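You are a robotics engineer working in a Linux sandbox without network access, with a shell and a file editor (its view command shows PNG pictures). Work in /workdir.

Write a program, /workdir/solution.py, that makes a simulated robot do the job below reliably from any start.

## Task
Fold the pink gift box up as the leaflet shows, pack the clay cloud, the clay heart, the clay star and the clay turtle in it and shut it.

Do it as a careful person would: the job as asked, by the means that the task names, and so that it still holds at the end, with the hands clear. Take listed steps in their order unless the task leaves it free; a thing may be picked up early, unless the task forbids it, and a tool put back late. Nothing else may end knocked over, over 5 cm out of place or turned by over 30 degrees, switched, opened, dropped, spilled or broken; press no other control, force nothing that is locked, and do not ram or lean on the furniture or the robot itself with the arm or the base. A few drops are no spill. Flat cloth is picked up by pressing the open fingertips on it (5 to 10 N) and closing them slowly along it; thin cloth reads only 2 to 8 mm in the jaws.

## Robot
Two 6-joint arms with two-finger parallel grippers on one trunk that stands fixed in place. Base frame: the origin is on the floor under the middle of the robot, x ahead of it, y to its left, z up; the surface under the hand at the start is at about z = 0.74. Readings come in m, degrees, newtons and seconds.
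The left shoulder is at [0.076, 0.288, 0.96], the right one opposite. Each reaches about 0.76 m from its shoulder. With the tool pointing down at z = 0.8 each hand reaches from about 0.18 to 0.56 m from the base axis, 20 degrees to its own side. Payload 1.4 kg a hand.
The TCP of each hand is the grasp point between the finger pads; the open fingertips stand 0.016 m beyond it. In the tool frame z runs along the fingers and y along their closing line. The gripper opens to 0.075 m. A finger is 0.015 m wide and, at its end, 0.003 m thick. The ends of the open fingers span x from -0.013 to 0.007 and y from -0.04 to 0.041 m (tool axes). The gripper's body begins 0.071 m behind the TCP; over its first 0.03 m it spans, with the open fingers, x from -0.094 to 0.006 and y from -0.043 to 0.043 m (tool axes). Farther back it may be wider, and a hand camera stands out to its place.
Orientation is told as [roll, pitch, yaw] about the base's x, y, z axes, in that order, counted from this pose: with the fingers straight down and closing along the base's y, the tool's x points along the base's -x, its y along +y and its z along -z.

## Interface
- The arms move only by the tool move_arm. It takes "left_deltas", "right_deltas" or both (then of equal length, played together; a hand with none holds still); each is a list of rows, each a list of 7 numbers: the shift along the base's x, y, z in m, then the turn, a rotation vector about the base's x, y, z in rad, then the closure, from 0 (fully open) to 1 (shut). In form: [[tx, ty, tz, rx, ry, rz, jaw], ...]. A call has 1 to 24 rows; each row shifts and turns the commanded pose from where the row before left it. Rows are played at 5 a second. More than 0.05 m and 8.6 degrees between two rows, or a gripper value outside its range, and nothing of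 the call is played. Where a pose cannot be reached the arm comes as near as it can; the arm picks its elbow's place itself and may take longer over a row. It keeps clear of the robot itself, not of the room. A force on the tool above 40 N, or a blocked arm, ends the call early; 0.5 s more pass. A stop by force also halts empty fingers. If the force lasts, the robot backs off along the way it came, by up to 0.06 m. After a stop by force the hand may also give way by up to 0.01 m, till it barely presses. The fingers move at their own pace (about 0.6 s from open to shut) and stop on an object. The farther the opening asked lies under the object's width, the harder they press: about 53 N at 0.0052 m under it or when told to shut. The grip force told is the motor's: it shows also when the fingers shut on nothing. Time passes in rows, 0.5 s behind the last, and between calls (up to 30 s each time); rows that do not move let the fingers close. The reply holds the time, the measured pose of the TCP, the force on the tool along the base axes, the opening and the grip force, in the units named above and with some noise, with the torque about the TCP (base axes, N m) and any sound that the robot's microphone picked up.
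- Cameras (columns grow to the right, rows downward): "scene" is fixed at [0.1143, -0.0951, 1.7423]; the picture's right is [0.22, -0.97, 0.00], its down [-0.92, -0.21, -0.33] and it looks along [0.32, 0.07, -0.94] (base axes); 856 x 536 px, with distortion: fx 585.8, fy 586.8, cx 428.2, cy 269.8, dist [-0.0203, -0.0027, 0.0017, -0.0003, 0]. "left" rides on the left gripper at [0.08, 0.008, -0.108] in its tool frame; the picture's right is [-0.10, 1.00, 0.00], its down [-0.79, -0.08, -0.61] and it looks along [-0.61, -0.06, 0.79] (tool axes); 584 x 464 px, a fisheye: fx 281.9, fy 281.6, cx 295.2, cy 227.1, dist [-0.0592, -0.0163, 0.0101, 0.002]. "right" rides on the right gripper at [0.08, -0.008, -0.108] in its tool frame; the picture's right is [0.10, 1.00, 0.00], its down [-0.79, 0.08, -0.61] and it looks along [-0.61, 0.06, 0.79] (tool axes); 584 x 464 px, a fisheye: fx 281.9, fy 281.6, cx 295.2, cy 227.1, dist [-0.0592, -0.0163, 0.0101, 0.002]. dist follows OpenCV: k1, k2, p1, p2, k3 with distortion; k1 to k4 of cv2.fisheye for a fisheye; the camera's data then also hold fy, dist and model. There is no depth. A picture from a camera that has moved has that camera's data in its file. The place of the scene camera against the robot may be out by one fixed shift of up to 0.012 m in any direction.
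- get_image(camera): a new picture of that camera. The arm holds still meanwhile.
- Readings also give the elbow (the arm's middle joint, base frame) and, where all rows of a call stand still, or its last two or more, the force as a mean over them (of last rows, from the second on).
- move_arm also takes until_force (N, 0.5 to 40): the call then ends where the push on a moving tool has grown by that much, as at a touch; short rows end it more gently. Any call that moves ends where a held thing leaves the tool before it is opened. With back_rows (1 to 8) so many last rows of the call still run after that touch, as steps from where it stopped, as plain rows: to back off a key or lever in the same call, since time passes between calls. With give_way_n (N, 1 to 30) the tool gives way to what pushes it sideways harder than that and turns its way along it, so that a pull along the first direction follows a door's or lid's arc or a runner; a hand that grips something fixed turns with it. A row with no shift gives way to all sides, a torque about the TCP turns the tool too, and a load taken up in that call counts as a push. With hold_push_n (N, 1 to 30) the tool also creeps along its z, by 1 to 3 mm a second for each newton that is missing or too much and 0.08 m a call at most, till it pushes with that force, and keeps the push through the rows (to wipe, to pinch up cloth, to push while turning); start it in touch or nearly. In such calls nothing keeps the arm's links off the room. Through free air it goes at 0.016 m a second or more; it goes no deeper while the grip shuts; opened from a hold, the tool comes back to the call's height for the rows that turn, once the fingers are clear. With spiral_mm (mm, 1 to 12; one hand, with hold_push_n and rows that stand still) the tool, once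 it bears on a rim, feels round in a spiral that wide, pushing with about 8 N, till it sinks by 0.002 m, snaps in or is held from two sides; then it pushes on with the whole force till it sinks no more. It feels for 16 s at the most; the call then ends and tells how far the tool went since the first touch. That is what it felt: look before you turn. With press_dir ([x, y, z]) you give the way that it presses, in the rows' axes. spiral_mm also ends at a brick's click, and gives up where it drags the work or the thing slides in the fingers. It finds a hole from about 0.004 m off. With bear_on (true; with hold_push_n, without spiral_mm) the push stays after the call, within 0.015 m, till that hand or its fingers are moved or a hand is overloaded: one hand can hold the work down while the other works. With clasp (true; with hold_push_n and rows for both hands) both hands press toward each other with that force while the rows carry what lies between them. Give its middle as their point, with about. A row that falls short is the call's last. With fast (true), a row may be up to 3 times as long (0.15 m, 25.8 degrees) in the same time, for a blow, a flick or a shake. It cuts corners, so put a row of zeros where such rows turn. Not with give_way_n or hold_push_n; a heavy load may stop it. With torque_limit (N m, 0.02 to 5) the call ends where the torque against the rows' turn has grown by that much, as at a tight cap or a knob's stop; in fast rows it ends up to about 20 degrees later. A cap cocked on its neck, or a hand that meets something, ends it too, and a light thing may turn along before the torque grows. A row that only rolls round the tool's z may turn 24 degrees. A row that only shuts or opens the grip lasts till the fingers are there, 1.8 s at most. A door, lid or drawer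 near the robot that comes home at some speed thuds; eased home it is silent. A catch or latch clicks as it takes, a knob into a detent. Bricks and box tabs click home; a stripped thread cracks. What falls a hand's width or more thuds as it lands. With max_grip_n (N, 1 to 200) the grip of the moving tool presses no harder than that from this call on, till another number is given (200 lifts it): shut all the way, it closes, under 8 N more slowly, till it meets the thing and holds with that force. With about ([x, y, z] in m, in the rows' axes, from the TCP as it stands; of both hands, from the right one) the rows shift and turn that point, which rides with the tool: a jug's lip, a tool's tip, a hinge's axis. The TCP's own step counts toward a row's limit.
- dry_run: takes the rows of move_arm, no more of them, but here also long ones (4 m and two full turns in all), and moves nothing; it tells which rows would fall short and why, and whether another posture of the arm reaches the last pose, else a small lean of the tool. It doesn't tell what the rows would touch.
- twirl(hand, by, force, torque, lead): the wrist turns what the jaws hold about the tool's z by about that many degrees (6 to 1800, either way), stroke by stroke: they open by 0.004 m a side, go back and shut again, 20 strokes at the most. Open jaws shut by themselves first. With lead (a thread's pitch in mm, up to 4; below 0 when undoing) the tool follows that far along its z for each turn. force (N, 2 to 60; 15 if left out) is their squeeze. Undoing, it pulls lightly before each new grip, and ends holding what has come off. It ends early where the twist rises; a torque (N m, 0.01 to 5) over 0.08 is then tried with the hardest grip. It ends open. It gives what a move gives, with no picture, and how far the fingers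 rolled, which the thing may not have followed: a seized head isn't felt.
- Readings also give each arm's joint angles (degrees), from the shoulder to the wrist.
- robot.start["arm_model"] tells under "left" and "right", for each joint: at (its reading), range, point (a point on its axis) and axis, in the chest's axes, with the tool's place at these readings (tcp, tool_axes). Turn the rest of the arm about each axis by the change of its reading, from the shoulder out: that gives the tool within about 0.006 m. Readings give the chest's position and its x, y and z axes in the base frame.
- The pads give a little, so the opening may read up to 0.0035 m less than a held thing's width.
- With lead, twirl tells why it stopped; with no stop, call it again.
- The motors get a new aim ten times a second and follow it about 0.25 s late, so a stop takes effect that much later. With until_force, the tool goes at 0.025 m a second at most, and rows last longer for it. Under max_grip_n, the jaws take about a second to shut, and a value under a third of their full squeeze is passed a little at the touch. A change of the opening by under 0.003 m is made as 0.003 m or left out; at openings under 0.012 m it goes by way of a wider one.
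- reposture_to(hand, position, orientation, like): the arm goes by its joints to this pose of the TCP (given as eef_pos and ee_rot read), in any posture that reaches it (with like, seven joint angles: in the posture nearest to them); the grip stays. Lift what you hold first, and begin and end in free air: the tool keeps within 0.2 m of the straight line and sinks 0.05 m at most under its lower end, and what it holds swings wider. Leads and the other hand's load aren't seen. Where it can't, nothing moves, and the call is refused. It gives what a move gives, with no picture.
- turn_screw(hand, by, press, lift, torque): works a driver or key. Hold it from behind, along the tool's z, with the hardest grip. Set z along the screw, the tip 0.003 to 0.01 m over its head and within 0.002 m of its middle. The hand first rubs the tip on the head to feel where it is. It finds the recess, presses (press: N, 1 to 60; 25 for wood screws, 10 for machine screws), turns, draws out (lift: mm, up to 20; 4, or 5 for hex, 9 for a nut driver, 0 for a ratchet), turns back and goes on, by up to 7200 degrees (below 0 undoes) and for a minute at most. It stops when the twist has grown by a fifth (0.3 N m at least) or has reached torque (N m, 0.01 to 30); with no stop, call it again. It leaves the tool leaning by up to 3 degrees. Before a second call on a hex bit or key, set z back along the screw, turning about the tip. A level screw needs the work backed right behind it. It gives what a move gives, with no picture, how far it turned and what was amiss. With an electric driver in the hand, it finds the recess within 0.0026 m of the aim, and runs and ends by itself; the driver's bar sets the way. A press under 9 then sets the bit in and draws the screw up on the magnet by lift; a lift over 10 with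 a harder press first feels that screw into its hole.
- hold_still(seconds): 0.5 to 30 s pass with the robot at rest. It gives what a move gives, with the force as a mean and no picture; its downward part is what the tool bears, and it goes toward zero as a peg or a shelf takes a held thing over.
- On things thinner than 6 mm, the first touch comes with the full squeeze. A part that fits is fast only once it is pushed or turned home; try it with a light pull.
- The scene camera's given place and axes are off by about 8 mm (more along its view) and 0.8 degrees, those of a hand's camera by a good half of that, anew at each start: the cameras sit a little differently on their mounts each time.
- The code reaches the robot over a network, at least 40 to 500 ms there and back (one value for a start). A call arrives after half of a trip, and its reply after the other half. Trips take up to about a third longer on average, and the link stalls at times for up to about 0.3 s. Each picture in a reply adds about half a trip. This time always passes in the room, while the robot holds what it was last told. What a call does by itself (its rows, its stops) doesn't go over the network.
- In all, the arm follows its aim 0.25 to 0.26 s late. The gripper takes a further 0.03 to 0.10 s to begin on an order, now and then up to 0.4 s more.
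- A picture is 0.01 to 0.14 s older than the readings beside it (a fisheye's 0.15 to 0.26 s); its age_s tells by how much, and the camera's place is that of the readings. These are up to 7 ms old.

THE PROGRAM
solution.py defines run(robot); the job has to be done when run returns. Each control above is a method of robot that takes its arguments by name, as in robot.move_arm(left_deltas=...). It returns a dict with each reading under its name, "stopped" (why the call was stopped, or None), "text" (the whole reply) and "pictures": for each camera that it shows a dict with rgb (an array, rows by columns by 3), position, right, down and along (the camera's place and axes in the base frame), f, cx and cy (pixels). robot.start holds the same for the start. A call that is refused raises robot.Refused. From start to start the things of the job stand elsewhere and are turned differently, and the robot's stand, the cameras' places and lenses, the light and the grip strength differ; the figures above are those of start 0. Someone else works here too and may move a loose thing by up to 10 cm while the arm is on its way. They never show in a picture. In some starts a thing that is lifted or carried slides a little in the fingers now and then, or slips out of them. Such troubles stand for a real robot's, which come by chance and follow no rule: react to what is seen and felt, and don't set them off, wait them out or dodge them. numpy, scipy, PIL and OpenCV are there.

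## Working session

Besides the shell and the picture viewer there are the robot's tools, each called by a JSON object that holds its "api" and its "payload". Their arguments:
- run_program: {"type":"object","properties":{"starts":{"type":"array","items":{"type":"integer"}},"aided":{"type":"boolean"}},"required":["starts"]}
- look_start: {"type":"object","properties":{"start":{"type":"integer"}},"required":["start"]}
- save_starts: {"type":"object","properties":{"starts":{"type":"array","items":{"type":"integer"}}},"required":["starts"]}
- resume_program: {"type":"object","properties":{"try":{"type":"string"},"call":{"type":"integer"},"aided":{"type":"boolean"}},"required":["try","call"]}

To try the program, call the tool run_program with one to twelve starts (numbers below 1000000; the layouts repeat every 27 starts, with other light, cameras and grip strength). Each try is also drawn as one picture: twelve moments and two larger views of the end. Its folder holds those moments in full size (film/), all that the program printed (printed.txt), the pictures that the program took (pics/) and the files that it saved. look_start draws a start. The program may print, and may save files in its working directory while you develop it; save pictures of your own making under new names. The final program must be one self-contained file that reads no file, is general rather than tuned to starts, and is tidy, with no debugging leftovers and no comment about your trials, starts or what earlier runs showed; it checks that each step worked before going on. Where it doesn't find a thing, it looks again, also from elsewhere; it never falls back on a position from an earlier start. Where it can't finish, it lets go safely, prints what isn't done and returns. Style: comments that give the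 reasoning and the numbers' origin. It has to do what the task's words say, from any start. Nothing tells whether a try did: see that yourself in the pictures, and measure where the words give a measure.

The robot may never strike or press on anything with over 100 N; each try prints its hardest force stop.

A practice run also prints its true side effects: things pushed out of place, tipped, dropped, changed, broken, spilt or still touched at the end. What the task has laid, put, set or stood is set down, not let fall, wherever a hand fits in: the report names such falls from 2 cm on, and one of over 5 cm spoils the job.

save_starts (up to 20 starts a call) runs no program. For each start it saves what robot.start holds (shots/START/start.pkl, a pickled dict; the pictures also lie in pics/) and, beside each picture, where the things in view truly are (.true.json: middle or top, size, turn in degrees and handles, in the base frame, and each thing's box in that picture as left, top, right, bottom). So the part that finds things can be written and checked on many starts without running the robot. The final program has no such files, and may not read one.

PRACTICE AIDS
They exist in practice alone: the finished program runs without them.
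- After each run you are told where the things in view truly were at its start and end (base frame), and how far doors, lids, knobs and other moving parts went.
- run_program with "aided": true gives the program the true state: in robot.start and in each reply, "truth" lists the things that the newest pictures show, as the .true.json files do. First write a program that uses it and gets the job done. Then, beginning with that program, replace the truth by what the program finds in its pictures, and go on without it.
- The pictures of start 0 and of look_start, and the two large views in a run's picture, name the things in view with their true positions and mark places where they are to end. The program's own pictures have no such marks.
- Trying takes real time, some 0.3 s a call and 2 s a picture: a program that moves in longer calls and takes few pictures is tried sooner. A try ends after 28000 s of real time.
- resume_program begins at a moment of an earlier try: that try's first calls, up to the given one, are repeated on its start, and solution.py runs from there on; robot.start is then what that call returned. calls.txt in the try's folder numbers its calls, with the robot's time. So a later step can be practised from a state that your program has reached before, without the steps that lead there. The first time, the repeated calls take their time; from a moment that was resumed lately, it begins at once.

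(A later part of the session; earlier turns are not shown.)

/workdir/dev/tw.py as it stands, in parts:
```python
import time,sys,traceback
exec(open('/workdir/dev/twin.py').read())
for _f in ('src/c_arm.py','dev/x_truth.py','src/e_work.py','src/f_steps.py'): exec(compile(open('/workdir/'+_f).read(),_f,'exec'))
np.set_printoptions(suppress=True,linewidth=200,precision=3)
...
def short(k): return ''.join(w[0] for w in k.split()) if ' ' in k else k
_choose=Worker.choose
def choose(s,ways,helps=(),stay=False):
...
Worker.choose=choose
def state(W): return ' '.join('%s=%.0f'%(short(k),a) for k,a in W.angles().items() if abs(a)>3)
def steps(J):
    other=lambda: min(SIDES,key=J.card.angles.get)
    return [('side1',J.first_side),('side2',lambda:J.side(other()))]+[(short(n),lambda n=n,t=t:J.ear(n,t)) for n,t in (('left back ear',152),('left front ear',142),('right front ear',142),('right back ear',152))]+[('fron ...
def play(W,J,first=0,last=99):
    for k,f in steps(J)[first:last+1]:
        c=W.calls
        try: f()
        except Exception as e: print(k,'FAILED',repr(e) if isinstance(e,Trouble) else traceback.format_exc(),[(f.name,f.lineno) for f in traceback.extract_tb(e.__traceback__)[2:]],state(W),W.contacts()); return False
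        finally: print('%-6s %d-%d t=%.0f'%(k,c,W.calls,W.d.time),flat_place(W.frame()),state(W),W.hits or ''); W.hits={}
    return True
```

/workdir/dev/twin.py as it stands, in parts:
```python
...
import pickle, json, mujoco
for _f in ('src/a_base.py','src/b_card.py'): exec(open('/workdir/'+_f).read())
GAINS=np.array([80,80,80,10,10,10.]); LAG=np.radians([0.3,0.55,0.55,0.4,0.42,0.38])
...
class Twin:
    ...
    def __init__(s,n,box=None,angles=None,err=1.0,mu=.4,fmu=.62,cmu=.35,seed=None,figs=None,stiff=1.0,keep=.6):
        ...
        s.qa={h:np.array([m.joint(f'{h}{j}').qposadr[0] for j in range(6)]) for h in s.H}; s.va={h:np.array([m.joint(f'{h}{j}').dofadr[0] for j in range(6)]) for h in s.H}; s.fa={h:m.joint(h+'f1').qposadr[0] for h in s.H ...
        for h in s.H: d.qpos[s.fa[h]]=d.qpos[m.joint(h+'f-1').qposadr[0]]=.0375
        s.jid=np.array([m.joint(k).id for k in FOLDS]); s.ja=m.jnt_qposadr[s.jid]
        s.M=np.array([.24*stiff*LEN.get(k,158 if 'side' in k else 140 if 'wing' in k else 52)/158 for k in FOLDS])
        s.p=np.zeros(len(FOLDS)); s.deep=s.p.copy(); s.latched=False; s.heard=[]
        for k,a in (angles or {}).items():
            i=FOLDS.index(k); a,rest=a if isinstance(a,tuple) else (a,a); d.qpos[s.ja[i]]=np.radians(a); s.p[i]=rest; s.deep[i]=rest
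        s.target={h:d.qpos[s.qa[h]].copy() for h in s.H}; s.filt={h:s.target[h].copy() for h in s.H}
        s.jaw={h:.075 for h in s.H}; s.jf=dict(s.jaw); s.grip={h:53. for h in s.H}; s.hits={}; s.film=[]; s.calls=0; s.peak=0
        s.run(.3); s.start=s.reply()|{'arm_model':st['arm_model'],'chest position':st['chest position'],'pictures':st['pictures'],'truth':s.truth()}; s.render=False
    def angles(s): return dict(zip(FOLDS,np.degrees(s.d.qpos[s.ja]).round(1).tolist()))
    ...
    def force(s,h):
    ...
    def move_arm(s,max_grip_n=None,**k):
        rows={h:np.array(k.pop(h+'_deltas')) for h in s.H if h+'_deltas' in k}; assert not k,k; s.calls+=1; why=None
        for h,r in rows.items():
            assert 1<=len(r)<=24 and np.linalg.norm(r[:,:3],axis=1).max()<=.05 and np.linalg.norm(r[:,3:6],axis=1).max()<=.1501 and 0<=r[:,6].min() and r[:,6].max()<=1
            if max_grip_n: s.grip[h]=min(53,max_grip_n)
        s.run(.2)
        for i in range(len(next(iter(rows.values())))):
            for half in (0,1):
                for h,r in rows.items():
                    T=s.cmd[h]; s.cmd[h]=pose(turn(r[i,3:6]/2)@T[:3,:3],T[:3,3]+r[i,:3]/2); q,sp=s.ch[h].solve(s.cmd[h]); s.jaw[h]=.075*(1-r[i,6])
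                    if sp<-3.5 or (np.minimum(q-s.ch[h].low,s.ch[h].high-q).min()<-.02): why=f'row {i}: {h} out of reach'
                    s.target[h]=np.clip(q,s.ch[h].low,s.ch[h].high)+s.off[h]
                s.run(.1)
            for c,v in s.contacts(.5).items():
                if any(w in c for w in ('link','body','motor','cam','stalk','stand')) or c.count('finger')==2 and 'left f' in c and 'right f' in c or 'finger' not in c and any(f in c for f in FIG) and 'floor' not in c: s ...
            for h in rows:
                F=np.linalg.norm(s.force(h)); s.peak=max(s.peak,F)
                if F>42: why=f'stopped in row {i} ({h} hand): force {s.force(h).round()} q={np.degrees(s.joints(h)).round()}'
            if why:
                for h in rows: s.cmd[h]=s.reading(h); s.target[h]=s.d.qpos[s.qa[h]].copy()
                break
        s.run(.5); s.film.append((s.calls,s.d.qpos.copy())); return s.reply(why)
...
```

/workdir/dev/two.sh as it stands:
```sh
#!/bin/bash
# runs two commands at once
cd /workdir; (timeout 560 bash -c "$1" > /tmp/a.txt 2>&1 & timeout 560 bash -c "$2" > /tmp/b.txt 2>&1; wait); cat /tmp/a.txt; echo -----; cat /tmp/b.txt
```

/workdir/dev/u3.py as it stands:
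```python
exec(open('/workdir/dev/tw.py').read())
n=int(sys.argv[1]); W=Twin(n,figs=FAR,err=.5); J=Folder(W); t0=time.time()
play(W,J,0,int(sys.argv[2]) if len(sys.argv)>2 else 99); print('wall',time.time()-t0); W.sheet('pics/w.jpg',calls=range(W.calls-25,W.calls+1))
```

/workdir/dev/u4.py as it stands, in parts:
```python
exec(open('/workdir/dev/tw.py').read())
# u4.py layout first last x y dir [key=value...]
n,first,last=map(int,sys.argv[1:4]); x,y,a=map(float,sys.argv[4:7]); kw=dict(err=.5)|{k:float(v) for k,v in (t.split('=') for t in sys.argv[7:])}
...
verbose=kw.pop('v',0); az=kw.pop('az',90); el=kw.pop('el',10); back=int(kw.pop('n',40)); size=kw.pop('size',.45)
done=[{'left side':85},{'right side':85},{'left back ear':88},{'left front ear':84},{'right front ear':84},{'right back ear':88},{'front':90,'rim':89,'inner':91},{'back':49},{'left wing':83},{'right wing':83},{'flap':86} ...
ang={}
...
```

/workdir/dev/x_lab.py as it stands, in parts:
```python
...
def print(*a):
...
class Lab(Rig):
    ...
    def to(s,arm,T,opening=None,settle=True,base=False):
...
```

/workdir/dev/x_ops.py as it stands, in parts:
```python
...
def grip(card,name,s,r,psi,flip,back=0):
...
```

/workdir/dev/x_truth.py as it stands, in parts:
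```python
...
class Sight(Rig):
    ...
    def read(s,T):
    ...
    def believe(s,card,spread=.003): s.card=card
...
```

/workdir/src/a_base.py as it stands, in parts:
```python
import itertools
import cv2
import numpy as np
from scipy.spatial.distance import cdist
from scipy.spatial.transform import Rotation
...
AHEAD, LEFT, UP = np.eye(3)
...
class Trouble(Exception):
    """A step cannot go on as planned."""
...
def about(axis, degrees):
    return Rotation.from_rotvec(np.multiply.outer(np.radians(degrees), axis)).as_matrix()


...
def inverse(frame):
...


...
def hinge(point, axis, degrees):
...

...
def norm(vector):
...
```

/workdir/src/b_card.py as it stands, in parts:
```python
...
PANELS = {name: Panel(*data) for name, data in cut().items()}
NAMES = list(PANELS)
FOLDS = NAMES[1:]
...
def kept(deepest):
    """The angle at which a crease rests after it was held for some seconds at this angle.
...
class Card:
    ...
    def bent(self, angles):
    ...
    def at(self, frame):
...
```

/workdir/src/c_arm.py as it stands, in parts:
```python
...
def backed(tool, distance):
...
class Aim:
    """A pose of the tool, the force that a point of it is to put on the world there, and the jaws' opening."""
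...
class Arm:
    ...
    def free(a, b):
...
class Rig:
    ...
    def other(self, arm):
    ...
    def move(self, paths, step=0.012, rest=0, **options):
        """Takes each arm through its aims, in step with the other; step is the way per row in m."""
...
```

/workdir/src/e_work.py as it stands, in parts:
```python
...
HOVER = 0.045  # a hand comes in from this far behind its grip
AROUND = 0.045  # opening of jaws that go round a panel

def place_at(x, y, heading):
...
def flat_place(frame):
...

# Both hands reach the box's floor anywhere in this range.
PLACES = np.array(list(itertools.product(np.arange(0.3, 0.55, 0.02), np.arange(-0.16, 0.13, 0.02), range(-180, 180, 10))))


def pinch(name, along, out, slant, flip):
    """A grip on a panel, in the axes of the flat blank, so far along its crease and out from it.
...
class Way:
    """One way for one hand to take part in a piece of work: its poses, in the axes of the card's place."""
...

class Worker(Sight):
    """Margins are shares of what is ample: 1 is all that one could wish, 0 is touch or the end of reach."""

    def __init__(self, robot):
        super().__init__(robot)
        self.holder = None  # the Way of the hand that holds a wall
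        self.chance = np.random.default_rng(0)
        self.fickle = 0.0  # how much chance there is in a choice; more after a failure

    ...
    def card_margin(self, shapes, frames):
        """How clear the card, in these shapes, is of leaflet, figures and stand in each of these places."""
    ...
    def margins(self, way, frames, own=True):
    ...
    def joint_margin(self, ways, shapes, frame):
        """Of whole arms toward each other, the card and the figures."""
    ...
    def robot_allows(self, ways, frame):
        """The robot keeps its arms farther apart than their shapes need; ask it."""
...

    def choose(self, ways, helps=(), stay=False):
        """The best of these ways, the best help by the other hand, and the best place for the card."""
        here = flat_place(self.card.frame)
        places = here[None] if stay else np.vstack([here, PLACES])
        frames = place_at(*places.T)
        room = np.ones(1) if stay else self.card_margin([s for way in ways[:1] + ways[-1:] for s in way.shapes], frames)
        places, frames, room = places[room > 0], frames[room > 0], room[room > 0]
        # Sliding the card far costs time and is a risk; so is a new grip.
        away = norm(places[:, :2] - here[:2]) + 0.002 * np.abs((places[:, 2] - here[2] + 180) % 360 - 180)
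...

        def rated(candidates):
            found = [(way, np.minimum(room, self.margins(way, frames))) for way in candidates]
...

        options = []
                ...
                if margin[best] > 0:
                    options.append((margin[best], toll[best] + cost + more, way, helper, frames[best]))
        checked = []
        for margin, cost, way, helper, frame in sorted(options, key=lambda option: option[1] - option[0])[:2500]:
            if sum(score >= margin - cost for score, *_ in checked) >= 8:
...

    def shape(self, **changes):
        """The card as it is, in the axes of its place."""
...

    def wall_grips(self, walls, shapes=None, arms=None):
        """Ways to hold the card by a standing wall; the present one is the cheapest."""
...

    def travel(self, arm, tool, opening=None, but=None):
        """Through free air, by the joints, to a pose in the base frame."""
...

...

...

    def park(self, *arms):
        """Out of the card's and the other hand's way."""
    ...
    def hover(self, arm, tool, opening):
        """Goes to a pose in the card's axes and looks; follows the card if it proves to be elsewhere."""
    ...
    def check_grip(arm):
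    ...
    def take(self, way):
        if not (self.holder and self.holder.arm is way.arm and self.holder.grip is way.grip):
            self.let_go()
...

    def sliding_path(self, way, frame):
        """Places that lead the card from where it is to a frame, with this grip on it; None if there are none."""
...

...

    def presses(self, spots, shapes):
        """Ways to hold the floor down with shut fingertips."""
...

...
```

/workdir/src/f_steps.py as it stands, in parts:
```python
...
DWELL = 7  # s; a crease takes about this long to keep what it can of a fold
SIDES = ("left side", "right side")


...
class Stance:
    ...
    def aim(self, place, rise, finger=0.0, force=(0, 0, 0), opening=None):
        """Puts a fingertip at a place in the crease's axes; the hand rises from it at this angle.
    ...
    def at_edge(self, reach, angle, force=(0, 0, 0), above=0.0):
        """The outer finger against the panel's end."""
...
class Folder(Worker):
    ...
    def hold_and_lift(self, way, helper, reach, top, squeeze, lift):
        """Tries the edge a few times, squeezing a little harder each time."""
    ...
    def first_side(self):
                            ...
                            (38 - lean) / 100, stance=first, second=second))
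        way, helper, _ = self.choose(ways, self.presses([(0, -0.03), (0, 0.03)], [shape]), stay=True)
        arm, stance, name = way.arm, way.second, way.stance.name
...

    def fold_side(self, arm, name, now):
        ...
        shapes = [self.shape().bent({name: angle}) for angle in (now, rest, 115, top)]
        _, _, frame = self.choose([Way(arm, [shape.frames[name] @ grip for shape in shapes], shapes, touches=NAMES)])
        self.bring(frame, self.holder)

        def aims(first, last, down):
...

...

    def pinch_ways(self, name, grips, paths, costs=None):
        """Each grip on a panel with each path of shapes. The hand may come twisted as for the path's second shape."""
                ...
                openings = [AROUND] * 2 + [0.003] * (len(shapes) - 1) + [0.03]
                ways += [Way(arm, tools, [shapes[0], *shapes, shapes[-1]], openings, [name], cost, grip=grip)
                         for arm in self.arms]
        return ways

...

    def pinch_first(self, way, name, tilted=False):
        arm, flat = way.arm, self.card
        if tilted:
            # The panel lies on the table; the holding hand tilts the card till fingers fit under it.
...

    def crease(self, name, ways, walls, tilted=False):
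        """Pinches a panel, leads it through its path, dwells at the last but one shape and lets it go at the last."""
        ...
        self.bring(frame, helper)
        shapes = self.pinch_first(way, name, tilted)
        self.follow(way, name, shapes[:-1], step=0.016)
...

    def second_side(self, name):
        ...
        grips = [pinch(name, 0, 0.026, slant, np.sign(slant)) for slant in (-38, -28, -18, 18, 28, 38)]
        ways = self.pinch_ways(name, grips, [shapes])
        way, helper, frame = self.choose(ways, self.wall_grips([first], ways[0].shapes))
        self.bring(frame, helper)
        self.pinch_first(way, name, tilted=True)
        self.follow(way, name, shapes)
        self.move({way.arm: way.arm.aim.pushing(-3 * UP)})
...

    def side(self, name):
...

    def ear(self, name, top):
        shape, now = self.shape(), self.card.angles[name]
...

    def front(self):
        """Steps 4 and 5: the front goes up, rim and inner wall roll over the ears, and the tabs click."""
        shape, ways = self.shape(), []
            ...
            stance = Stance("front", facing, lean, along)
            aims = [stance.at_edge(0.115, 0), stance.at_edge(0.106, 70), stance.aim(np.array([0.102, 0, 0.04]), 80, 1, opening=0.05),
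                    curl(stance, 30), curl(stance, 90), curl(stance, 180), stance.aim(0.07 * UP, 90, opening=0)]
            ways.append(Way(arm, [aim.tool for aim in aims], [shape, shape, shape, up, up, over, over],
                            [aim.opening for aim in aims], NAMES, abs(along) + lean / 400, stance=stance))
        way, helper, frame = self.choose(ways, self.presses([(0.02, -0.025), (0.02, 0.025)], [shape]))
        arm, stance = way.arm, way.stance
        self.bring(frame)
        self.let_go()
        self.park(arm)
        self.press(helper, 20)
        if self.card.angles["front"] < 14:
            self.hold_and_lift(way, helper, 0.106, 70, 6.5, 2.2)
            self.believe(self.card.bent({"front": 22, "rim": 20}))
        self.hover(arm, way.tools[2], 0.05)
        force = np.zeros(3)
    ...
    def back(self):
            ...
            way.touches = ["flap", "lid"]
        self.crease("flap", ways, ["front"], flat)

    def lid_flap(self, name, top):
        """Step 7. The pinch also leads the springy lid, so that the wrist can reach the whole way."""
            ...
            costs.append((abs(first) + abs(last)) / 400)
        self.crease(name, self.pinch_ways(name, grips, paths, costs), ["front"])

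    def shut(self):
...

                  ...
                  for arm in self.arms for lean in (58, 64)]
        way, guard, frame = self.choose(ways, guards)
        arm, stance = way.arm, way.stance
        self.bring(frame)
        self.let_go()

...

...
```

```bash
cd /workdir; python - <<'E'
s=open('src/e_work.py').read()
s=s.replace('''# Both hands reach the box's floor anywhere in this range.
PLACES = np.array(list(itertools.product(np.arange(0.3, 0.55, 0.02), np.arange(-0.16, 0.13, 0.02), range(-180, 180, 10))))
''','''def places_around(frame):
    """A grid of places (x, y, heading) where both hands reach the box's floor, and the index of this frame in it."""
    axes = []
    for here, low, high in zip(frame[:2, 3], (0.29, -0.17), (0.55, 0.13)):
        axes.append(here + 0.02 * np.arange(min(0, np.ceil((low - here) / 0.02)), max(0, (high - here) // 0.02) + 1))
    axes.append(flat_place(frame)[2] + np.arange(-150, 151, 10))
    index = tuple(np.abs(axis - here).argmin() for axis, here in zip(axes, flat_place(frame)))
    return np.stack(np.meshgrid(*axes, indexing="ij"), -1), index


def flood(free, start):
    """How many steps lead from the start to each free node of a grid."""
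    steps = np.full(free.shape, np.inf)
    steps[start] = 0
    while True:
        farther = np.where(free, np.minimum(steps, ndimage.minimum_filter(steps, 3, mode="nearest") + 1), steps)
        if (farther == steps).all():
            return steps
        steps = farther
''')
a=s.index('    def choose(self'); b=s.index('        def rated(candidates):')
s=s[:a]+'''    def slides(self, grips):
        """For each of these grips that can be had now: in how many steps it slides the card to each place."""
        shape, (places, here) = self.shape(), places_around(self.card.frame)
        frames = place_at(*np.moveaxis(places, -1, 0))
        room = self.card_margin([shape], frames.reshape(-1, 4, 4)).reshape(places.shape[:3])
        roomy = room >= min(0.3, room[here] - 0.1)
        found = []
        for way in grips:
            tools = [way.tools[0], backed(way.tools[0], HOVER)]
            taking = Way(way.arm, tools, [shape] * 2, 0.036, way.touches)
            if way.cost == 0 or min(self.margins(taking, frames[here][None])[0],
                                    self.joint_margin([taking], taking.shapes, frames[here])) > 0.2:
                reach = np.full(room.shape, -np.inf)
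                reach[roomy] = self.margin(way.arm, frames[roomy] @ way.tools[0])
                found.append((way, flood(reach >= min(0.3, reach[here] - 0.1), here), reach))
        return found

    def choose(self, ways, helps=(), slides=()):
        """The best of these ways, the best help by the other hand, and the best place that the card can be slid to."""
        places, here = places_around(self.card.frame)
        steps = np.min([flood(np.zeros(places.shape[:3], bool), here)] + [slide[1] for slide in slides], 0)
        nodes = np.argwhere(steps < np.inf)
        frames = place_at(*places[tuple(nodes.T)].T)
        room = self.card_margin([s for way in ways[:1] + ways[-1:] for s in way.shapes], frames) if slides else np.ones(1)
        nodes, frames, room = nodes[room > 0], frames[room > 0], room[room > 0]
        # Sliding the card far costs time and is a risk; so is a new grip.
        away = norm(nodes - here)
        toll = 0.018 * away + 0.04 * (away > 0) + self.fickle * self.chance.random(len(nodes))

'''+s[b:]
s=s.replace("options.append((margin[best], toll[best] + cost + more, way, helper, frames[best]))","options.append((margin[best], toll[best] + cost + more, way, helper, best))")
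a=s.index('        for margin, cost, way, helper, frame in sorted(options'); b=s.index('    def shape(self')
s=s[:a]+'''        for margin, cost, way, helper, best in sorted(options, key=lambda option: option[1] - option[0])[:1200]:
            if sum(plan.score >= margin - cost for plan in checked) >= 6:
                break
            margin = min(margin, self.joint_margin([way, helper] if helper else [way], way.shapes, frames[best]))
            if margin > 0:
                checked.append(Plan(margin - cost, way, helper, frames[best], tuple(nodes[best]), slides))
        for plan in sorted(checked, key=lambda plan: -plan.score)[:12]:
            if plan.helper is None or self.robot_allows([plan.way, plan.helper], plan.frame):
                return plan
        raise Trouble("no way to reach it")

'''+s[b:]
s=s.replace('''class Worker(Sight):''','''Plan = collections.namedtuple("Plan", "score way helper frame node slides")


class Worker(Sight):''')
s=s.replace("def shape(self, **changes):","def shape(self):")
a=s.index('    def sliding_path('); b=s.index('    def presses(')
s=s[:a]+'''    def bring(self, plan):
        """Slides the card to the plan's place by a wall, if it is not there; then the helper takes its wall."""
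        places, here = places_around(self.card.frame)
        if plan.node != here:
            def toll(slide):
                way, steps, reach = slide
                keeps = plan.helper and plan.helper.wall == way.wall and plan.helper.arm is way.arm \\
                    and np.array_equal(plan.helper.grip, way.grip)
                return 0.02 * steps[plan.node] + way.cost - 0.15 * bool(keeps) - 0.5 * min(reach[here], reach[plan.node])

            way, steps, _ = min((slide for slide in plan.slides if slide[1][plan.node] < np.inf), key=toll)
            path = [plan.node]
            while steps[path[0]] > 0:
                # Back through the flood, as near to the straight line as it allows.
                count, node = steps[path[0]], np.array(path[0])
                before = [other for other in np.argwhere(steps == count - 1) if np.abs(other - node).max() == 1]
                path.insert(0, tuple(min(before, key=lambda other: norm(
                    other - here - (plan.node - np.array(here)) * (count - 1) / steps[plan.node]))))
            self.take(way)
            self.park(self.other(way.arm))
            held = inverse(self.card.frame) @ way.arm.aim.tool
            self.move({way.arm: [Aim(place_at(*places[node]) @ held) for node in path[1:]]}, step=0.02, rest=1)
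            self.believe(self.card.at(plan.frame), 0.008)
            self.check_grip(way.arm)
        if plan.helper and plan.helper.wall:
            self.take(plan.helper)

'''+s[b:]
s=s.replace("if not (self.holder and self.holder.arm is way.arm and self.holder.grip is way.grip):","if not (self.holder and self.holder.arm is way.arm and np.array_equal(self.holder.grip, way.grip)):")
s=s.replace('''    def travel(self, arm, tool''','''    def any_slides(self):
        walls = ["front"] * (self.card.angles["inner"] > 80) + [name for name in SIDES if self.card.angles[name] > 45]
        return self.slides(self.wall_grips(walls))

    def travel(self, arm, tool''')
s=s.replace('''AROUND = 0.045''','''SIDES = ("left side", "right side")
AROUND = 0.045''')
open('src/e_work.py','w').write(s)

s=open('src/a_base.py').read()
s=s.replace("import itertools\nimport cv2\nimport numpy as np\n","import collections\nimport itertools\n\nimport cv2\nimport numpy as np\nfrom scipy import ndimage\n")
open('src/a_base.py','w').write(s)

s=open('src/f_steps.py').read()
s=s.replace('''SIDES = ("left side", "right side")\n''','')
s=s.replace("way, helper, _ = self.choose(ways, self.presses([(0, -0.03), (0, 0.03)], [shape]), stay=True)","_, way, helper, *_ = self.choose(ways, self.presses([(0, -0.03), (0, 0.03)], [shape]))")
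s=s.replace('''        _, _, frame = self.choose([Way(arm, [shape.frames[name] @ grip for shape in shapes], shapes, touches=NAMES)])
        self.bring(frame, self.holder)
''','''        way = Way(arm, [shape.frames[name] @ grip for shape in shapes], shapes, touches=NAMES, wall=name, grip=grip)
        self.bring(self.choose([way], slides=self.slides([way])))
''')
a=s.index('    def crease(self'); b=s.index('        shapes = self.pinch_first(way, name, tilted)')
s=s[:a]+'''    def plan_crease(self, ways, walls, slides=None):
        return self.choose(ways, self.wall_grips(walls, ways[0].shapes if ways[0].tilted else None),
                           slides or self.any_slides())

    def crease(self, plan):
        """Pinches a panel, leads it through its path, dwells at the last but one shape and lets it go at the last."""
        way, name = plan.way, plan.way.name
        self.bring(plan)
'''+s[b:]
s=s.replace("shapes = self.pinch_first(way, name, tilted)","shapes = self.pinch_first(way, name)")
s=s.replace("def pinch_first(self, way, name, tilted=False):\n        arm, flat = way.arm, self.card\n","def pinch_first(self, way, name):\n        arm, flat, tilted = way.arm, self.card, way.tilted\n")
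s=s.replace("ways += [Way(arm, tools, [shapes[0], *shapes, shapes[-1]], openings, [name], cost, grip=grip)\n                         for arm in self.arms]","ways += [Way(arm, tools, [shapes[0], *shapes, shapes[-1]], openings, [name], cost, name=name, grip=grip,\n                             tilted=shapes[0].frame[2, 2] < 0.999) for arm in self.arms]")
s=s.replace('''        ways = self.pinch_ways(name, grips, [shapes])
        way, helper, frame = self.choose(ways, self.wall_grips([first], ways[0].shapes))
        self.bring(frame, helper)
        self.pinch_first(way, name, tilted=True)
''','''        plan = self.plan_crease(self.pinch_ways(name, grips, [shapes]), [first])
        way = plan.way
        self.bring(plan)
        self.pinch_first(way, name)
''')
a=s.index('    def ear(self'); b=s.index('    def front(self')
s=s[:a]+'''    def ears(self, names):
        """Step 3: folds whichever of these ears is the easiest to get at."""
        shape, slides, plans = self.shape(), self.any_slides(), []
        for name in names:
            # The back wall jams on ears that stand out; the front is rolled over them with more force.
            now, top = shape.angles[name], 152 if "back" in name else 142
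            outer = np.sign(PANELS[name].axis[1] * -PANELS[name].crease[1])  # which way the ear's top edge lies
            grips = [pinch(name, 0, 0.04, outer * slant, outer * flip)
                     for slant, flip in ((90, 1), (102, 1), (114, 1), (78, 1), (66, 1), (62, -1), (50, -1))]
            twists = (0, 15, 28)
            paths = [[shape.bent({name: angle}) for angle in (now, now + twist, 90, top, kept(top))] for twist in twists]
            ways = self.pinch_ways(name, grips, paths, [twist / 200 for twist in twists])
            with contextlib.suppress(Trouble):
                plans.append(self.plan_crease(ways, [side for side in SIDES if side != PANELS[name].parent], slides))
        if not plans:
            raise Trouble("no way to reach an ear")
        self.crease(max(plans, key=lambda plan: plan.score))

    def raise_front(self):
        """Step 4. The hand on a side lifts the blank's front end, so that the other can pinch the inner wall."""
        shape = self.shape()
        flat = shape.angles["front"] < 15
        start = shape.at(hinge(np.array([0.33, 0, 0]), LEFT, 7)) if flat else shape
        shapes = [start] + [shape.bent({"front": angle}) for angle in (40, 60, 84, kept(76))]
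        grips = [pinch("inner", along, 0.022, slant, flip) for along in (-0.03, 0.03)
                 for slant in (-60, -45, -30, -15, 15, 30, 45, 60) for flip in (1, -1)]
        self.crease(self.plan_crease(self.pinch_ways("inner", grips, [shapes]), SIDES))

'''+s[b:]
s=s.replace('''"""Steps 4 and 5: the front goes up, rim and inner wall roll over the ears, and the tabs click."""''','''"""Step 5: rim and inner wall roll over the ears, and the tabs click."""''')
s=s.replace("aims = [stance.at_edge(0.115, 0), stance.at_edge(0.106, 70), stance.aim(np.array([0.102, 0, 0.04]), 80, 1, opening=0.05),","aims = [stance.aim(np.array([0.102, 0, 0.04]), 80, 1, opening=0.05),")
s=s.replace("[shape, shape, shape, up, up, over, over]","[shape, up, up, over, over]")
s=s.replace('''        way, helper, frame = self.choose(ways, self.presses([(0.02, -0.025), (0.02, 0.025)], [shape]))
        arm, stance = way.arm, way.stance
        self.bring(frame)
''','''        plan = self.choose(ways, self.presses([(0.02, -0.025), (0.02, 0.025)], [shape]), self.any_slides())
        way, helper, arm, stance = plan.way, plan.helper, plan.way.arm, plan.way.stance
        self.bring(plan)
''')
s=s.replace('''        if self.card.angles["front"] < 14:
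            self.hold_and_lift(way, helper, 0.106, 70, 6.5, 2.2)
            self.believe(self.card.bent({"front": 22, "rim": 20}))
        self.hover(arm, way.tools[2], 0.05)''','''        self.hover(arm, way.tools[0], 0.05)''')
s=s.replace('''self.crease("flap", ways, ["front"], flat)''','''self.crease(self.plan_crease(ways, ["front"]))''')
s=s.replace('''self.crease(name, self.pinch_ways(name, grips, paths, costs), ["front"])''','''self.crease(self.plan_crease(self.pinch_ways(name, grips, paths, costs), ["front"]))''')
s=s.replace('''        way, guard, frame = self.choose(ways, guards)
        arm, stance = way.arm, way.stance
        self.bring(frame)
''','''        plan = self.choose(ways, guards, self.any_slides())
        guard, arm, stance = plan.helper, plan.way.arm, plan.way.stance
        self.bring(plan)
''')
open('src/f_steps.py','w').write(s)
s=open('src/a_base.py').read().replace("import itertools","import contextlib\nimport itertools"); open('src/a_base.py','w').write(s)

s=open('dev/tw.py').read()
a=s.index('_choose=Worker.choose'); b=s.index('def state(')
s=s[:a]+'''_choose=Worker.choose; CPU=[0]
def choose(s,*a,**k):
    t=time.time()
    try: return _choose(s,*a,**k)
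    finally: CPU[0]+=time.time()-t
Worker.choose=choose
_bring=Worker.bring
def bring(s,p):
    w,h,f=p.way,p.helper,p.frame
    m=[round(float(s.margins(x,f[None])[0]),2) for x in (w,h) if x]+[round(float(s.joint_margin([w,h] if h else [w],w.shapes,f)),2)]
    print('    plan',getattr(w,'name',''),w.arm.name,flat_place(f).round(2),'score %.2f'%p.score,m,'cost %.2f'%w.cost,h and (h.wall,round(h.cost,2)),'%.1fs'%CPU[0]); CPU[0]=0; _bring(s,p)
Worker.bring=bring
'''+s[b:]
a=s.index("    return [('side1'"); b=s.index('def play(')
s=s[:a]+'''    ears=lambda: J.ears([k for k in FOLDS if 'ear' in k and J.card.angles[k]<60])
    return [('side1',J.first_side),('side2',lambda:J.side(other()))]+[('ear',ears)]*4+[('raise',J.raise_front),('front',J.front),('back',J.back)]+[(short(n),lambda n=n,t=t:J.lid_flap(n,t)) for n,t in (('left wing',143),('right wing',143),('flap',150))]+[('shut',J.shut)]
'''+s[b:]
open('dev/tw.py','w').write(s)
s=open('dev/u4.py').read().replace("{'front':90,'rim'","{'front':40},{'front':90,'rim'"); open('dev/u4.py','w').write(s)
E
dev/two.sh "python dev/u3.py 19" "python dev/u3.py 0"
```

```text
side1 FAILED Traceback (most recent call last):
  File "<string>", line 27, in play
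  File "src/f_steps.py", line 124, in first_side
    self.fold_side(arm, name, 55)
    ~~~~~~~~~~~~~~^^^^^^^^^^^^^^^
  File "src/f_steps.py", line 136, in fold_side
    self.bring(self.choose([way], slides=self.slides([way])))
                                         ~~~~~~~~~~~^^^^^^^
  File "src/e_work.py", line 156, in slides
    frames = place_at(*np.moveaxis(places, -1, 0))
  File "src/e_work.py", line 12, in place_at
    return pose(about(UP, heading), np.stack(np.broadcast_arrays(x, y, TABLE), -1))
                ~~~~~^^^^^^^^^^^^^
  File "<string>", line 32, in about
  File "scipy/spatial/transform/_rotation.pyx", line 1280, in scipy.spatial.transform._rotation.Rotation.from_rotvec
ValueError: Expected `rot_vec` to have shape (3,) or (N, 3), got (14, 15, 31, 3)
 [('fold_side', 136), ('slides', 156), ('place_at', 12), ('about', 32), ('scipy.spatial.transform._rotation.Rotation.from_rotvec', 1280)] ls=51 {'left side|left finger1': 20.8, 'left side|left finger-1': 26.9}
side1  0-23 t=43 [ 0.346  0.019 -2.253] ls=51 
wall 7.52259087562561
-----
side1 FAILED Traceback (most recent call last):
  File "<string>", line 27, in play
  File "src/f_steps.py", line 124, in first_side
    self.fold_side(arm, name, 55)
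    ~~~~~~~~~~~~~~^^^^^^^^^^^^^^^
  File "src/f_steps.py", line 136, in fold_side
    self.bring(self.choose([way], slides=self.slides([way])))
                                         ~~~~~~~~~~~^^^^^^^
  File "src/e_work.py", line 156, in slides
    frames = place_at(*np.moveaxis(places, -1, 0))
  File "src/e_work.py", line 12, in place_at
    return pose(about(UP, heading), np.stack(np.broadcast_arrays(x, y, TABLE), -1))
                ~~~~~^^^^^^^^^^^^^
  File "<string>", line 32, in about
  File "scipy/spatial/transform/_rotation.pyx", line 1280, in scipy.spatial.transform._rotation.Rotation.from_rotvec
ValueError: Expected `rot_vec` to have shape (3,) or (N, 3), got (13, 15, 31, 3)
 [('fold_side', 136), ('slides', 156), ('place_at', 12), ('about', 32), ('scipy.spatial.transform._rotation.Rotation.from_rotvec', 1280)] rs=51 {'right side|right finger1': 21.5, 'right side|right finger-1': 30.6}
side1  0-23 t=42 [ 0.344 -0.082  2.29 ] rs=51 
wall 7.28550124168396
```

```bash
cd /workdir; python - <<'E'
s=open('src/a_base.py').read()
s=s.replace("    return Rotation.from_rotvec(np.multiply.outer(np.radians(degrees), axis)).as_matrix()","    turns = Rotation.from_rotvec(np.outer(np.radians(degrees), axis))\n    return turns.as_matrix().reshape(np.shape(degrees) + (3, 3))")
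open('src/a_base.py','w').write(s)
s=open('dev/tw.py').read()
s=s.replace("else traceback.format_exc()","else traceback.format_exc()[-400:]")
open('dev/tw.py','w').write(s)
E
dev/two.sh "python dev/u3.py 19" "python dev/u3.py 0"
```

```text
    plan  left [  0.35   0.04 -13.  ] score 0.93 [1.0, 1.0] cost 0.00 None 0.5s
side1  0-27 t=61 [  0.342   0.039 -12.761] ls=84 
    plan right side right [ 0.39  0.02 -3.  ] score 0.92 [1.0, 1.0, 1.0] cost 0.00 ('left side', 0) 0.2s
    plan  right [ 0.39 -0.06  7.  ] score 0.46 [1.0, 0.58] cost 0.00 None 0.0s
side2  27-43 t=102 [ 0.379 -0.063  7.069] ls=86 rs=84 
    plan left front ear left [ 0.43 -0.1  27.  ] score 0.90 [1.0, 1.0, 1.0] cost 0.00 ('right side', 0) 2.5s
ear    43-62 t=138 [ 0.411 -0.116 26.536] ls=86 lfe=85 rs=83 
    plan left back ear left [ 0.41 -0.12 27.  ] score 0.85 [1.0, 1.0, 1.0] cost 0.00 ('right side', 0.15) 2.6s
ear    62-86 t=184 [ 0.399 -0.122 24.636] ls=86 lfe=85 lbe=91 rs=83 
    plan right back ear right [  0.38  -0.06 -25.  ] score 0.70 [1.0, 1.0, 1.0] cost 0.00 ('left side', 0.15) 2.0s
ear    86-117 t=241 [  0.364  -0.049 -23.882] ls=87 lfe=85 lbe=90 rs=85 rbe=89 
    plan right front ear right [  0.44  -0.05 -44.  ] score 0.73 [1.0, 1.0, 1.0] cost 0.00 ('left side', 0.15) 1.0s
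ear FAILED Trouble('stopped in row 0 (left hand): force [-23. -17.  51.] q=[-31.  57.  69.  29.  99.   9.]') [('ears', 254), ('crease', 205), ('follow', 169), ('move', 201), ('play', 226)] ls=86 lfe=85 lbe=90 rs=85 rbe=90 {'left side|left finger1': 19.5, 'left side|left finger-1': 26.6, 'right finger1|right front ear': 24.4, 'right finger-1|right front ear': 25.8}
ear    117-134 t=271 [  0.443  -0.044 -43.746] ls=86 lfe=85 lbe=90 rs=85 rbe=90 
wall 50.91352677345276
-----
    plan  right [ 0.37 -0.1  -7.  ] score 0.93 [1.0, 1.0] cost 0.00 None 0.5s
side1  0-27 t=60 [ 0.36  -0.094 -6.691] rs=84 
    plan left side left [ 0.37 -0.1  -7.  ] score 1.00 [1.0, 1.0, 1.0] cost 0.00 ('right side', 0) 0.2s
    plan  left [  0.35  -0.08 -37.  ] score 0.48 [1.0, 0.58] cost 0.00 None 0.0s
side2  27-42 t=99 [  0.342  -0.07  -37.148] ls=83 rs=86 
    plan right back ear right [  0.35  -0.08 -37.  ] score 0.85 [1.0, 1.0, 1.0] cost 0.00 ('left side', 0.15) 2.7s
ear    42-66 t=138 [  0.337  -0.058 -35.73 ] ls=84 rs=86 rbe=88 
    plan right front ear right [  0.44  -0.06 -46.  ] score 0.72 [1.0, 1.0, 1.0] cost 0.00 ('left side', 0.15) 2.4s
ear    66-92 t=189 [  0.435  -0.056 -45.801] ls=82 rs=86 rfe=84 rbe=89 
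    plan left front ear left [ 0.44 -0.16 14.  ] score 0.59 [1.0, 1.0, 1.0] cost 0.07 ('right side', 0.15) 2.0s
ear    92-117 t=244 [ 0.429 -0.159 13.804] ls=86 lfe=84 rs=85 rfe=84 rbe=89 
    plan left back ear left [ 0.37 -0.16 14.  ] score 0.73 [0.82, 1.0, 0.99] cost 0.00 ('right side', 0) 1.0s
ear    117-133 t=280 [ 0.351 -0.166 13.817] ls=86 lfe=84 lbe=86 rs=82 rfe=84 rbe=89 
    plan inner left [  0.35  -0.15 -96.  ] score 0.61 [1.0, 1.0, 1.0] cost 0.00 ('left side', 0.15) 0.7s
raise FAILED Trouble('the left hand has no hold of the card') [('crease', 207), ('follow', 170), ('check_grip', 280)] rim=31 ls=84 lfe=84 lbe=85 rs=86 rfe=84 rbe=89 {'left side|right finger1': 11.4, 'left side|right finger-1': 16.4}
raise  133-158 t=340 [  0.343  -0.152 -97.169] rim=31 ls=84 lfe=84 lbe=85 rs=86 rfe=84 rbe=89 
wall 61.36850333213806
```

```bash
cd /workdir; python - <<'E'
s=open('dev/twin.py').read()
s=s.replace("F=np.linalg.norm(s.force(h)); s.peak","F0=s.last.get(h,0); s.last[h]=np.linalg.norm(s.force(h)); F=min(F0,s.last[h]); s.peak").replace("s.hits={}; s.film","s.hits={}; s.last={}; s.film")
open('dev/twin.py','w').write(s)
E
python dev/u4.py 0 6 6 .35 -.15 -90 v=1 n=9 az=90 | sed 's/ lfe=[0-9]* lbe=[0-9]* rs=[0-9]* rfe=[0-9]* rbe=[0-9]*//'
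```

```text
    plan inner left [   0.35   -0.15 -100.  ] score 0.79 [1.0, 1.0, 1.0] cost 0.00 ('left side', 0.15) 0.8s
       2 ls=85 [  0.35  -0.15 -90.  ] {}
       3 ls=85 [  0.35  -0.15 -90.  ] {}
       5 ls=85 [  0.35  -0.15 -90.  ] {}
       6 ls=85 [  0.351  -0.15  -89.962] {'left side|right finger1': 46.7, 'left side|right finger-1': 46.7}
       7 ls=85 [  0.35   -0.15  -99.791] {'left side|right finger1': 46.7, 'left side|right finger-1': 46.6}
       8 ls=82 [  0.351  -0.154 -99.8  ] {'left side|right finger1': 46.5, 'left side|right finger-1': 46.6}
       9 ls=82 [  0.35   -0.153 -99.803] {'left side|right finger1': 46.7, 'left side|right finger-1': 46.7}
       10 ls=82 [  0.35   -0.153 -99.829] {'left side|right finger1': 46.5, 'left side|right finger-1': 46.5}
       11 ls=85 [  0.35   -0.154 -99.835] {'left finger1|inner': 26.4, 'tab1|left finger1': 20.3, 'left finger-1|inner': 23.3, 'tab1|left finger-1': 23.2, 'left side|right finger1': 46.5, 'left side|right finger-1': 46.5}
       12 front=12 rim=58 inner=16 back=4 ls=90 [   0.355   -0.165 -100.093] {'left finger1|inner': 43.5, 'left finger-1|inner': 48.4, 'left side|right finger1': 31.3, 'left side|right finger-1': 29.3}
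       14 rim=34 ls=84 [   0.342   -0.159 -100.679] {'left side|right finger1': 13.9, 'left side|right finger-1': 9.5}
raise FAILED Trouble('the left hand has no hold of the card') [('crease', 207), ('follow', 170), ('check_grip', 280)] rim=34 ls=84 {'left side|right finger1': 13.9, 'left side|right finger-1': 9.5}
raise  0-14 t=37 [   0.342   -0.159 -100.679] rim=34 ls=84 
wall 6.725770711898804
```

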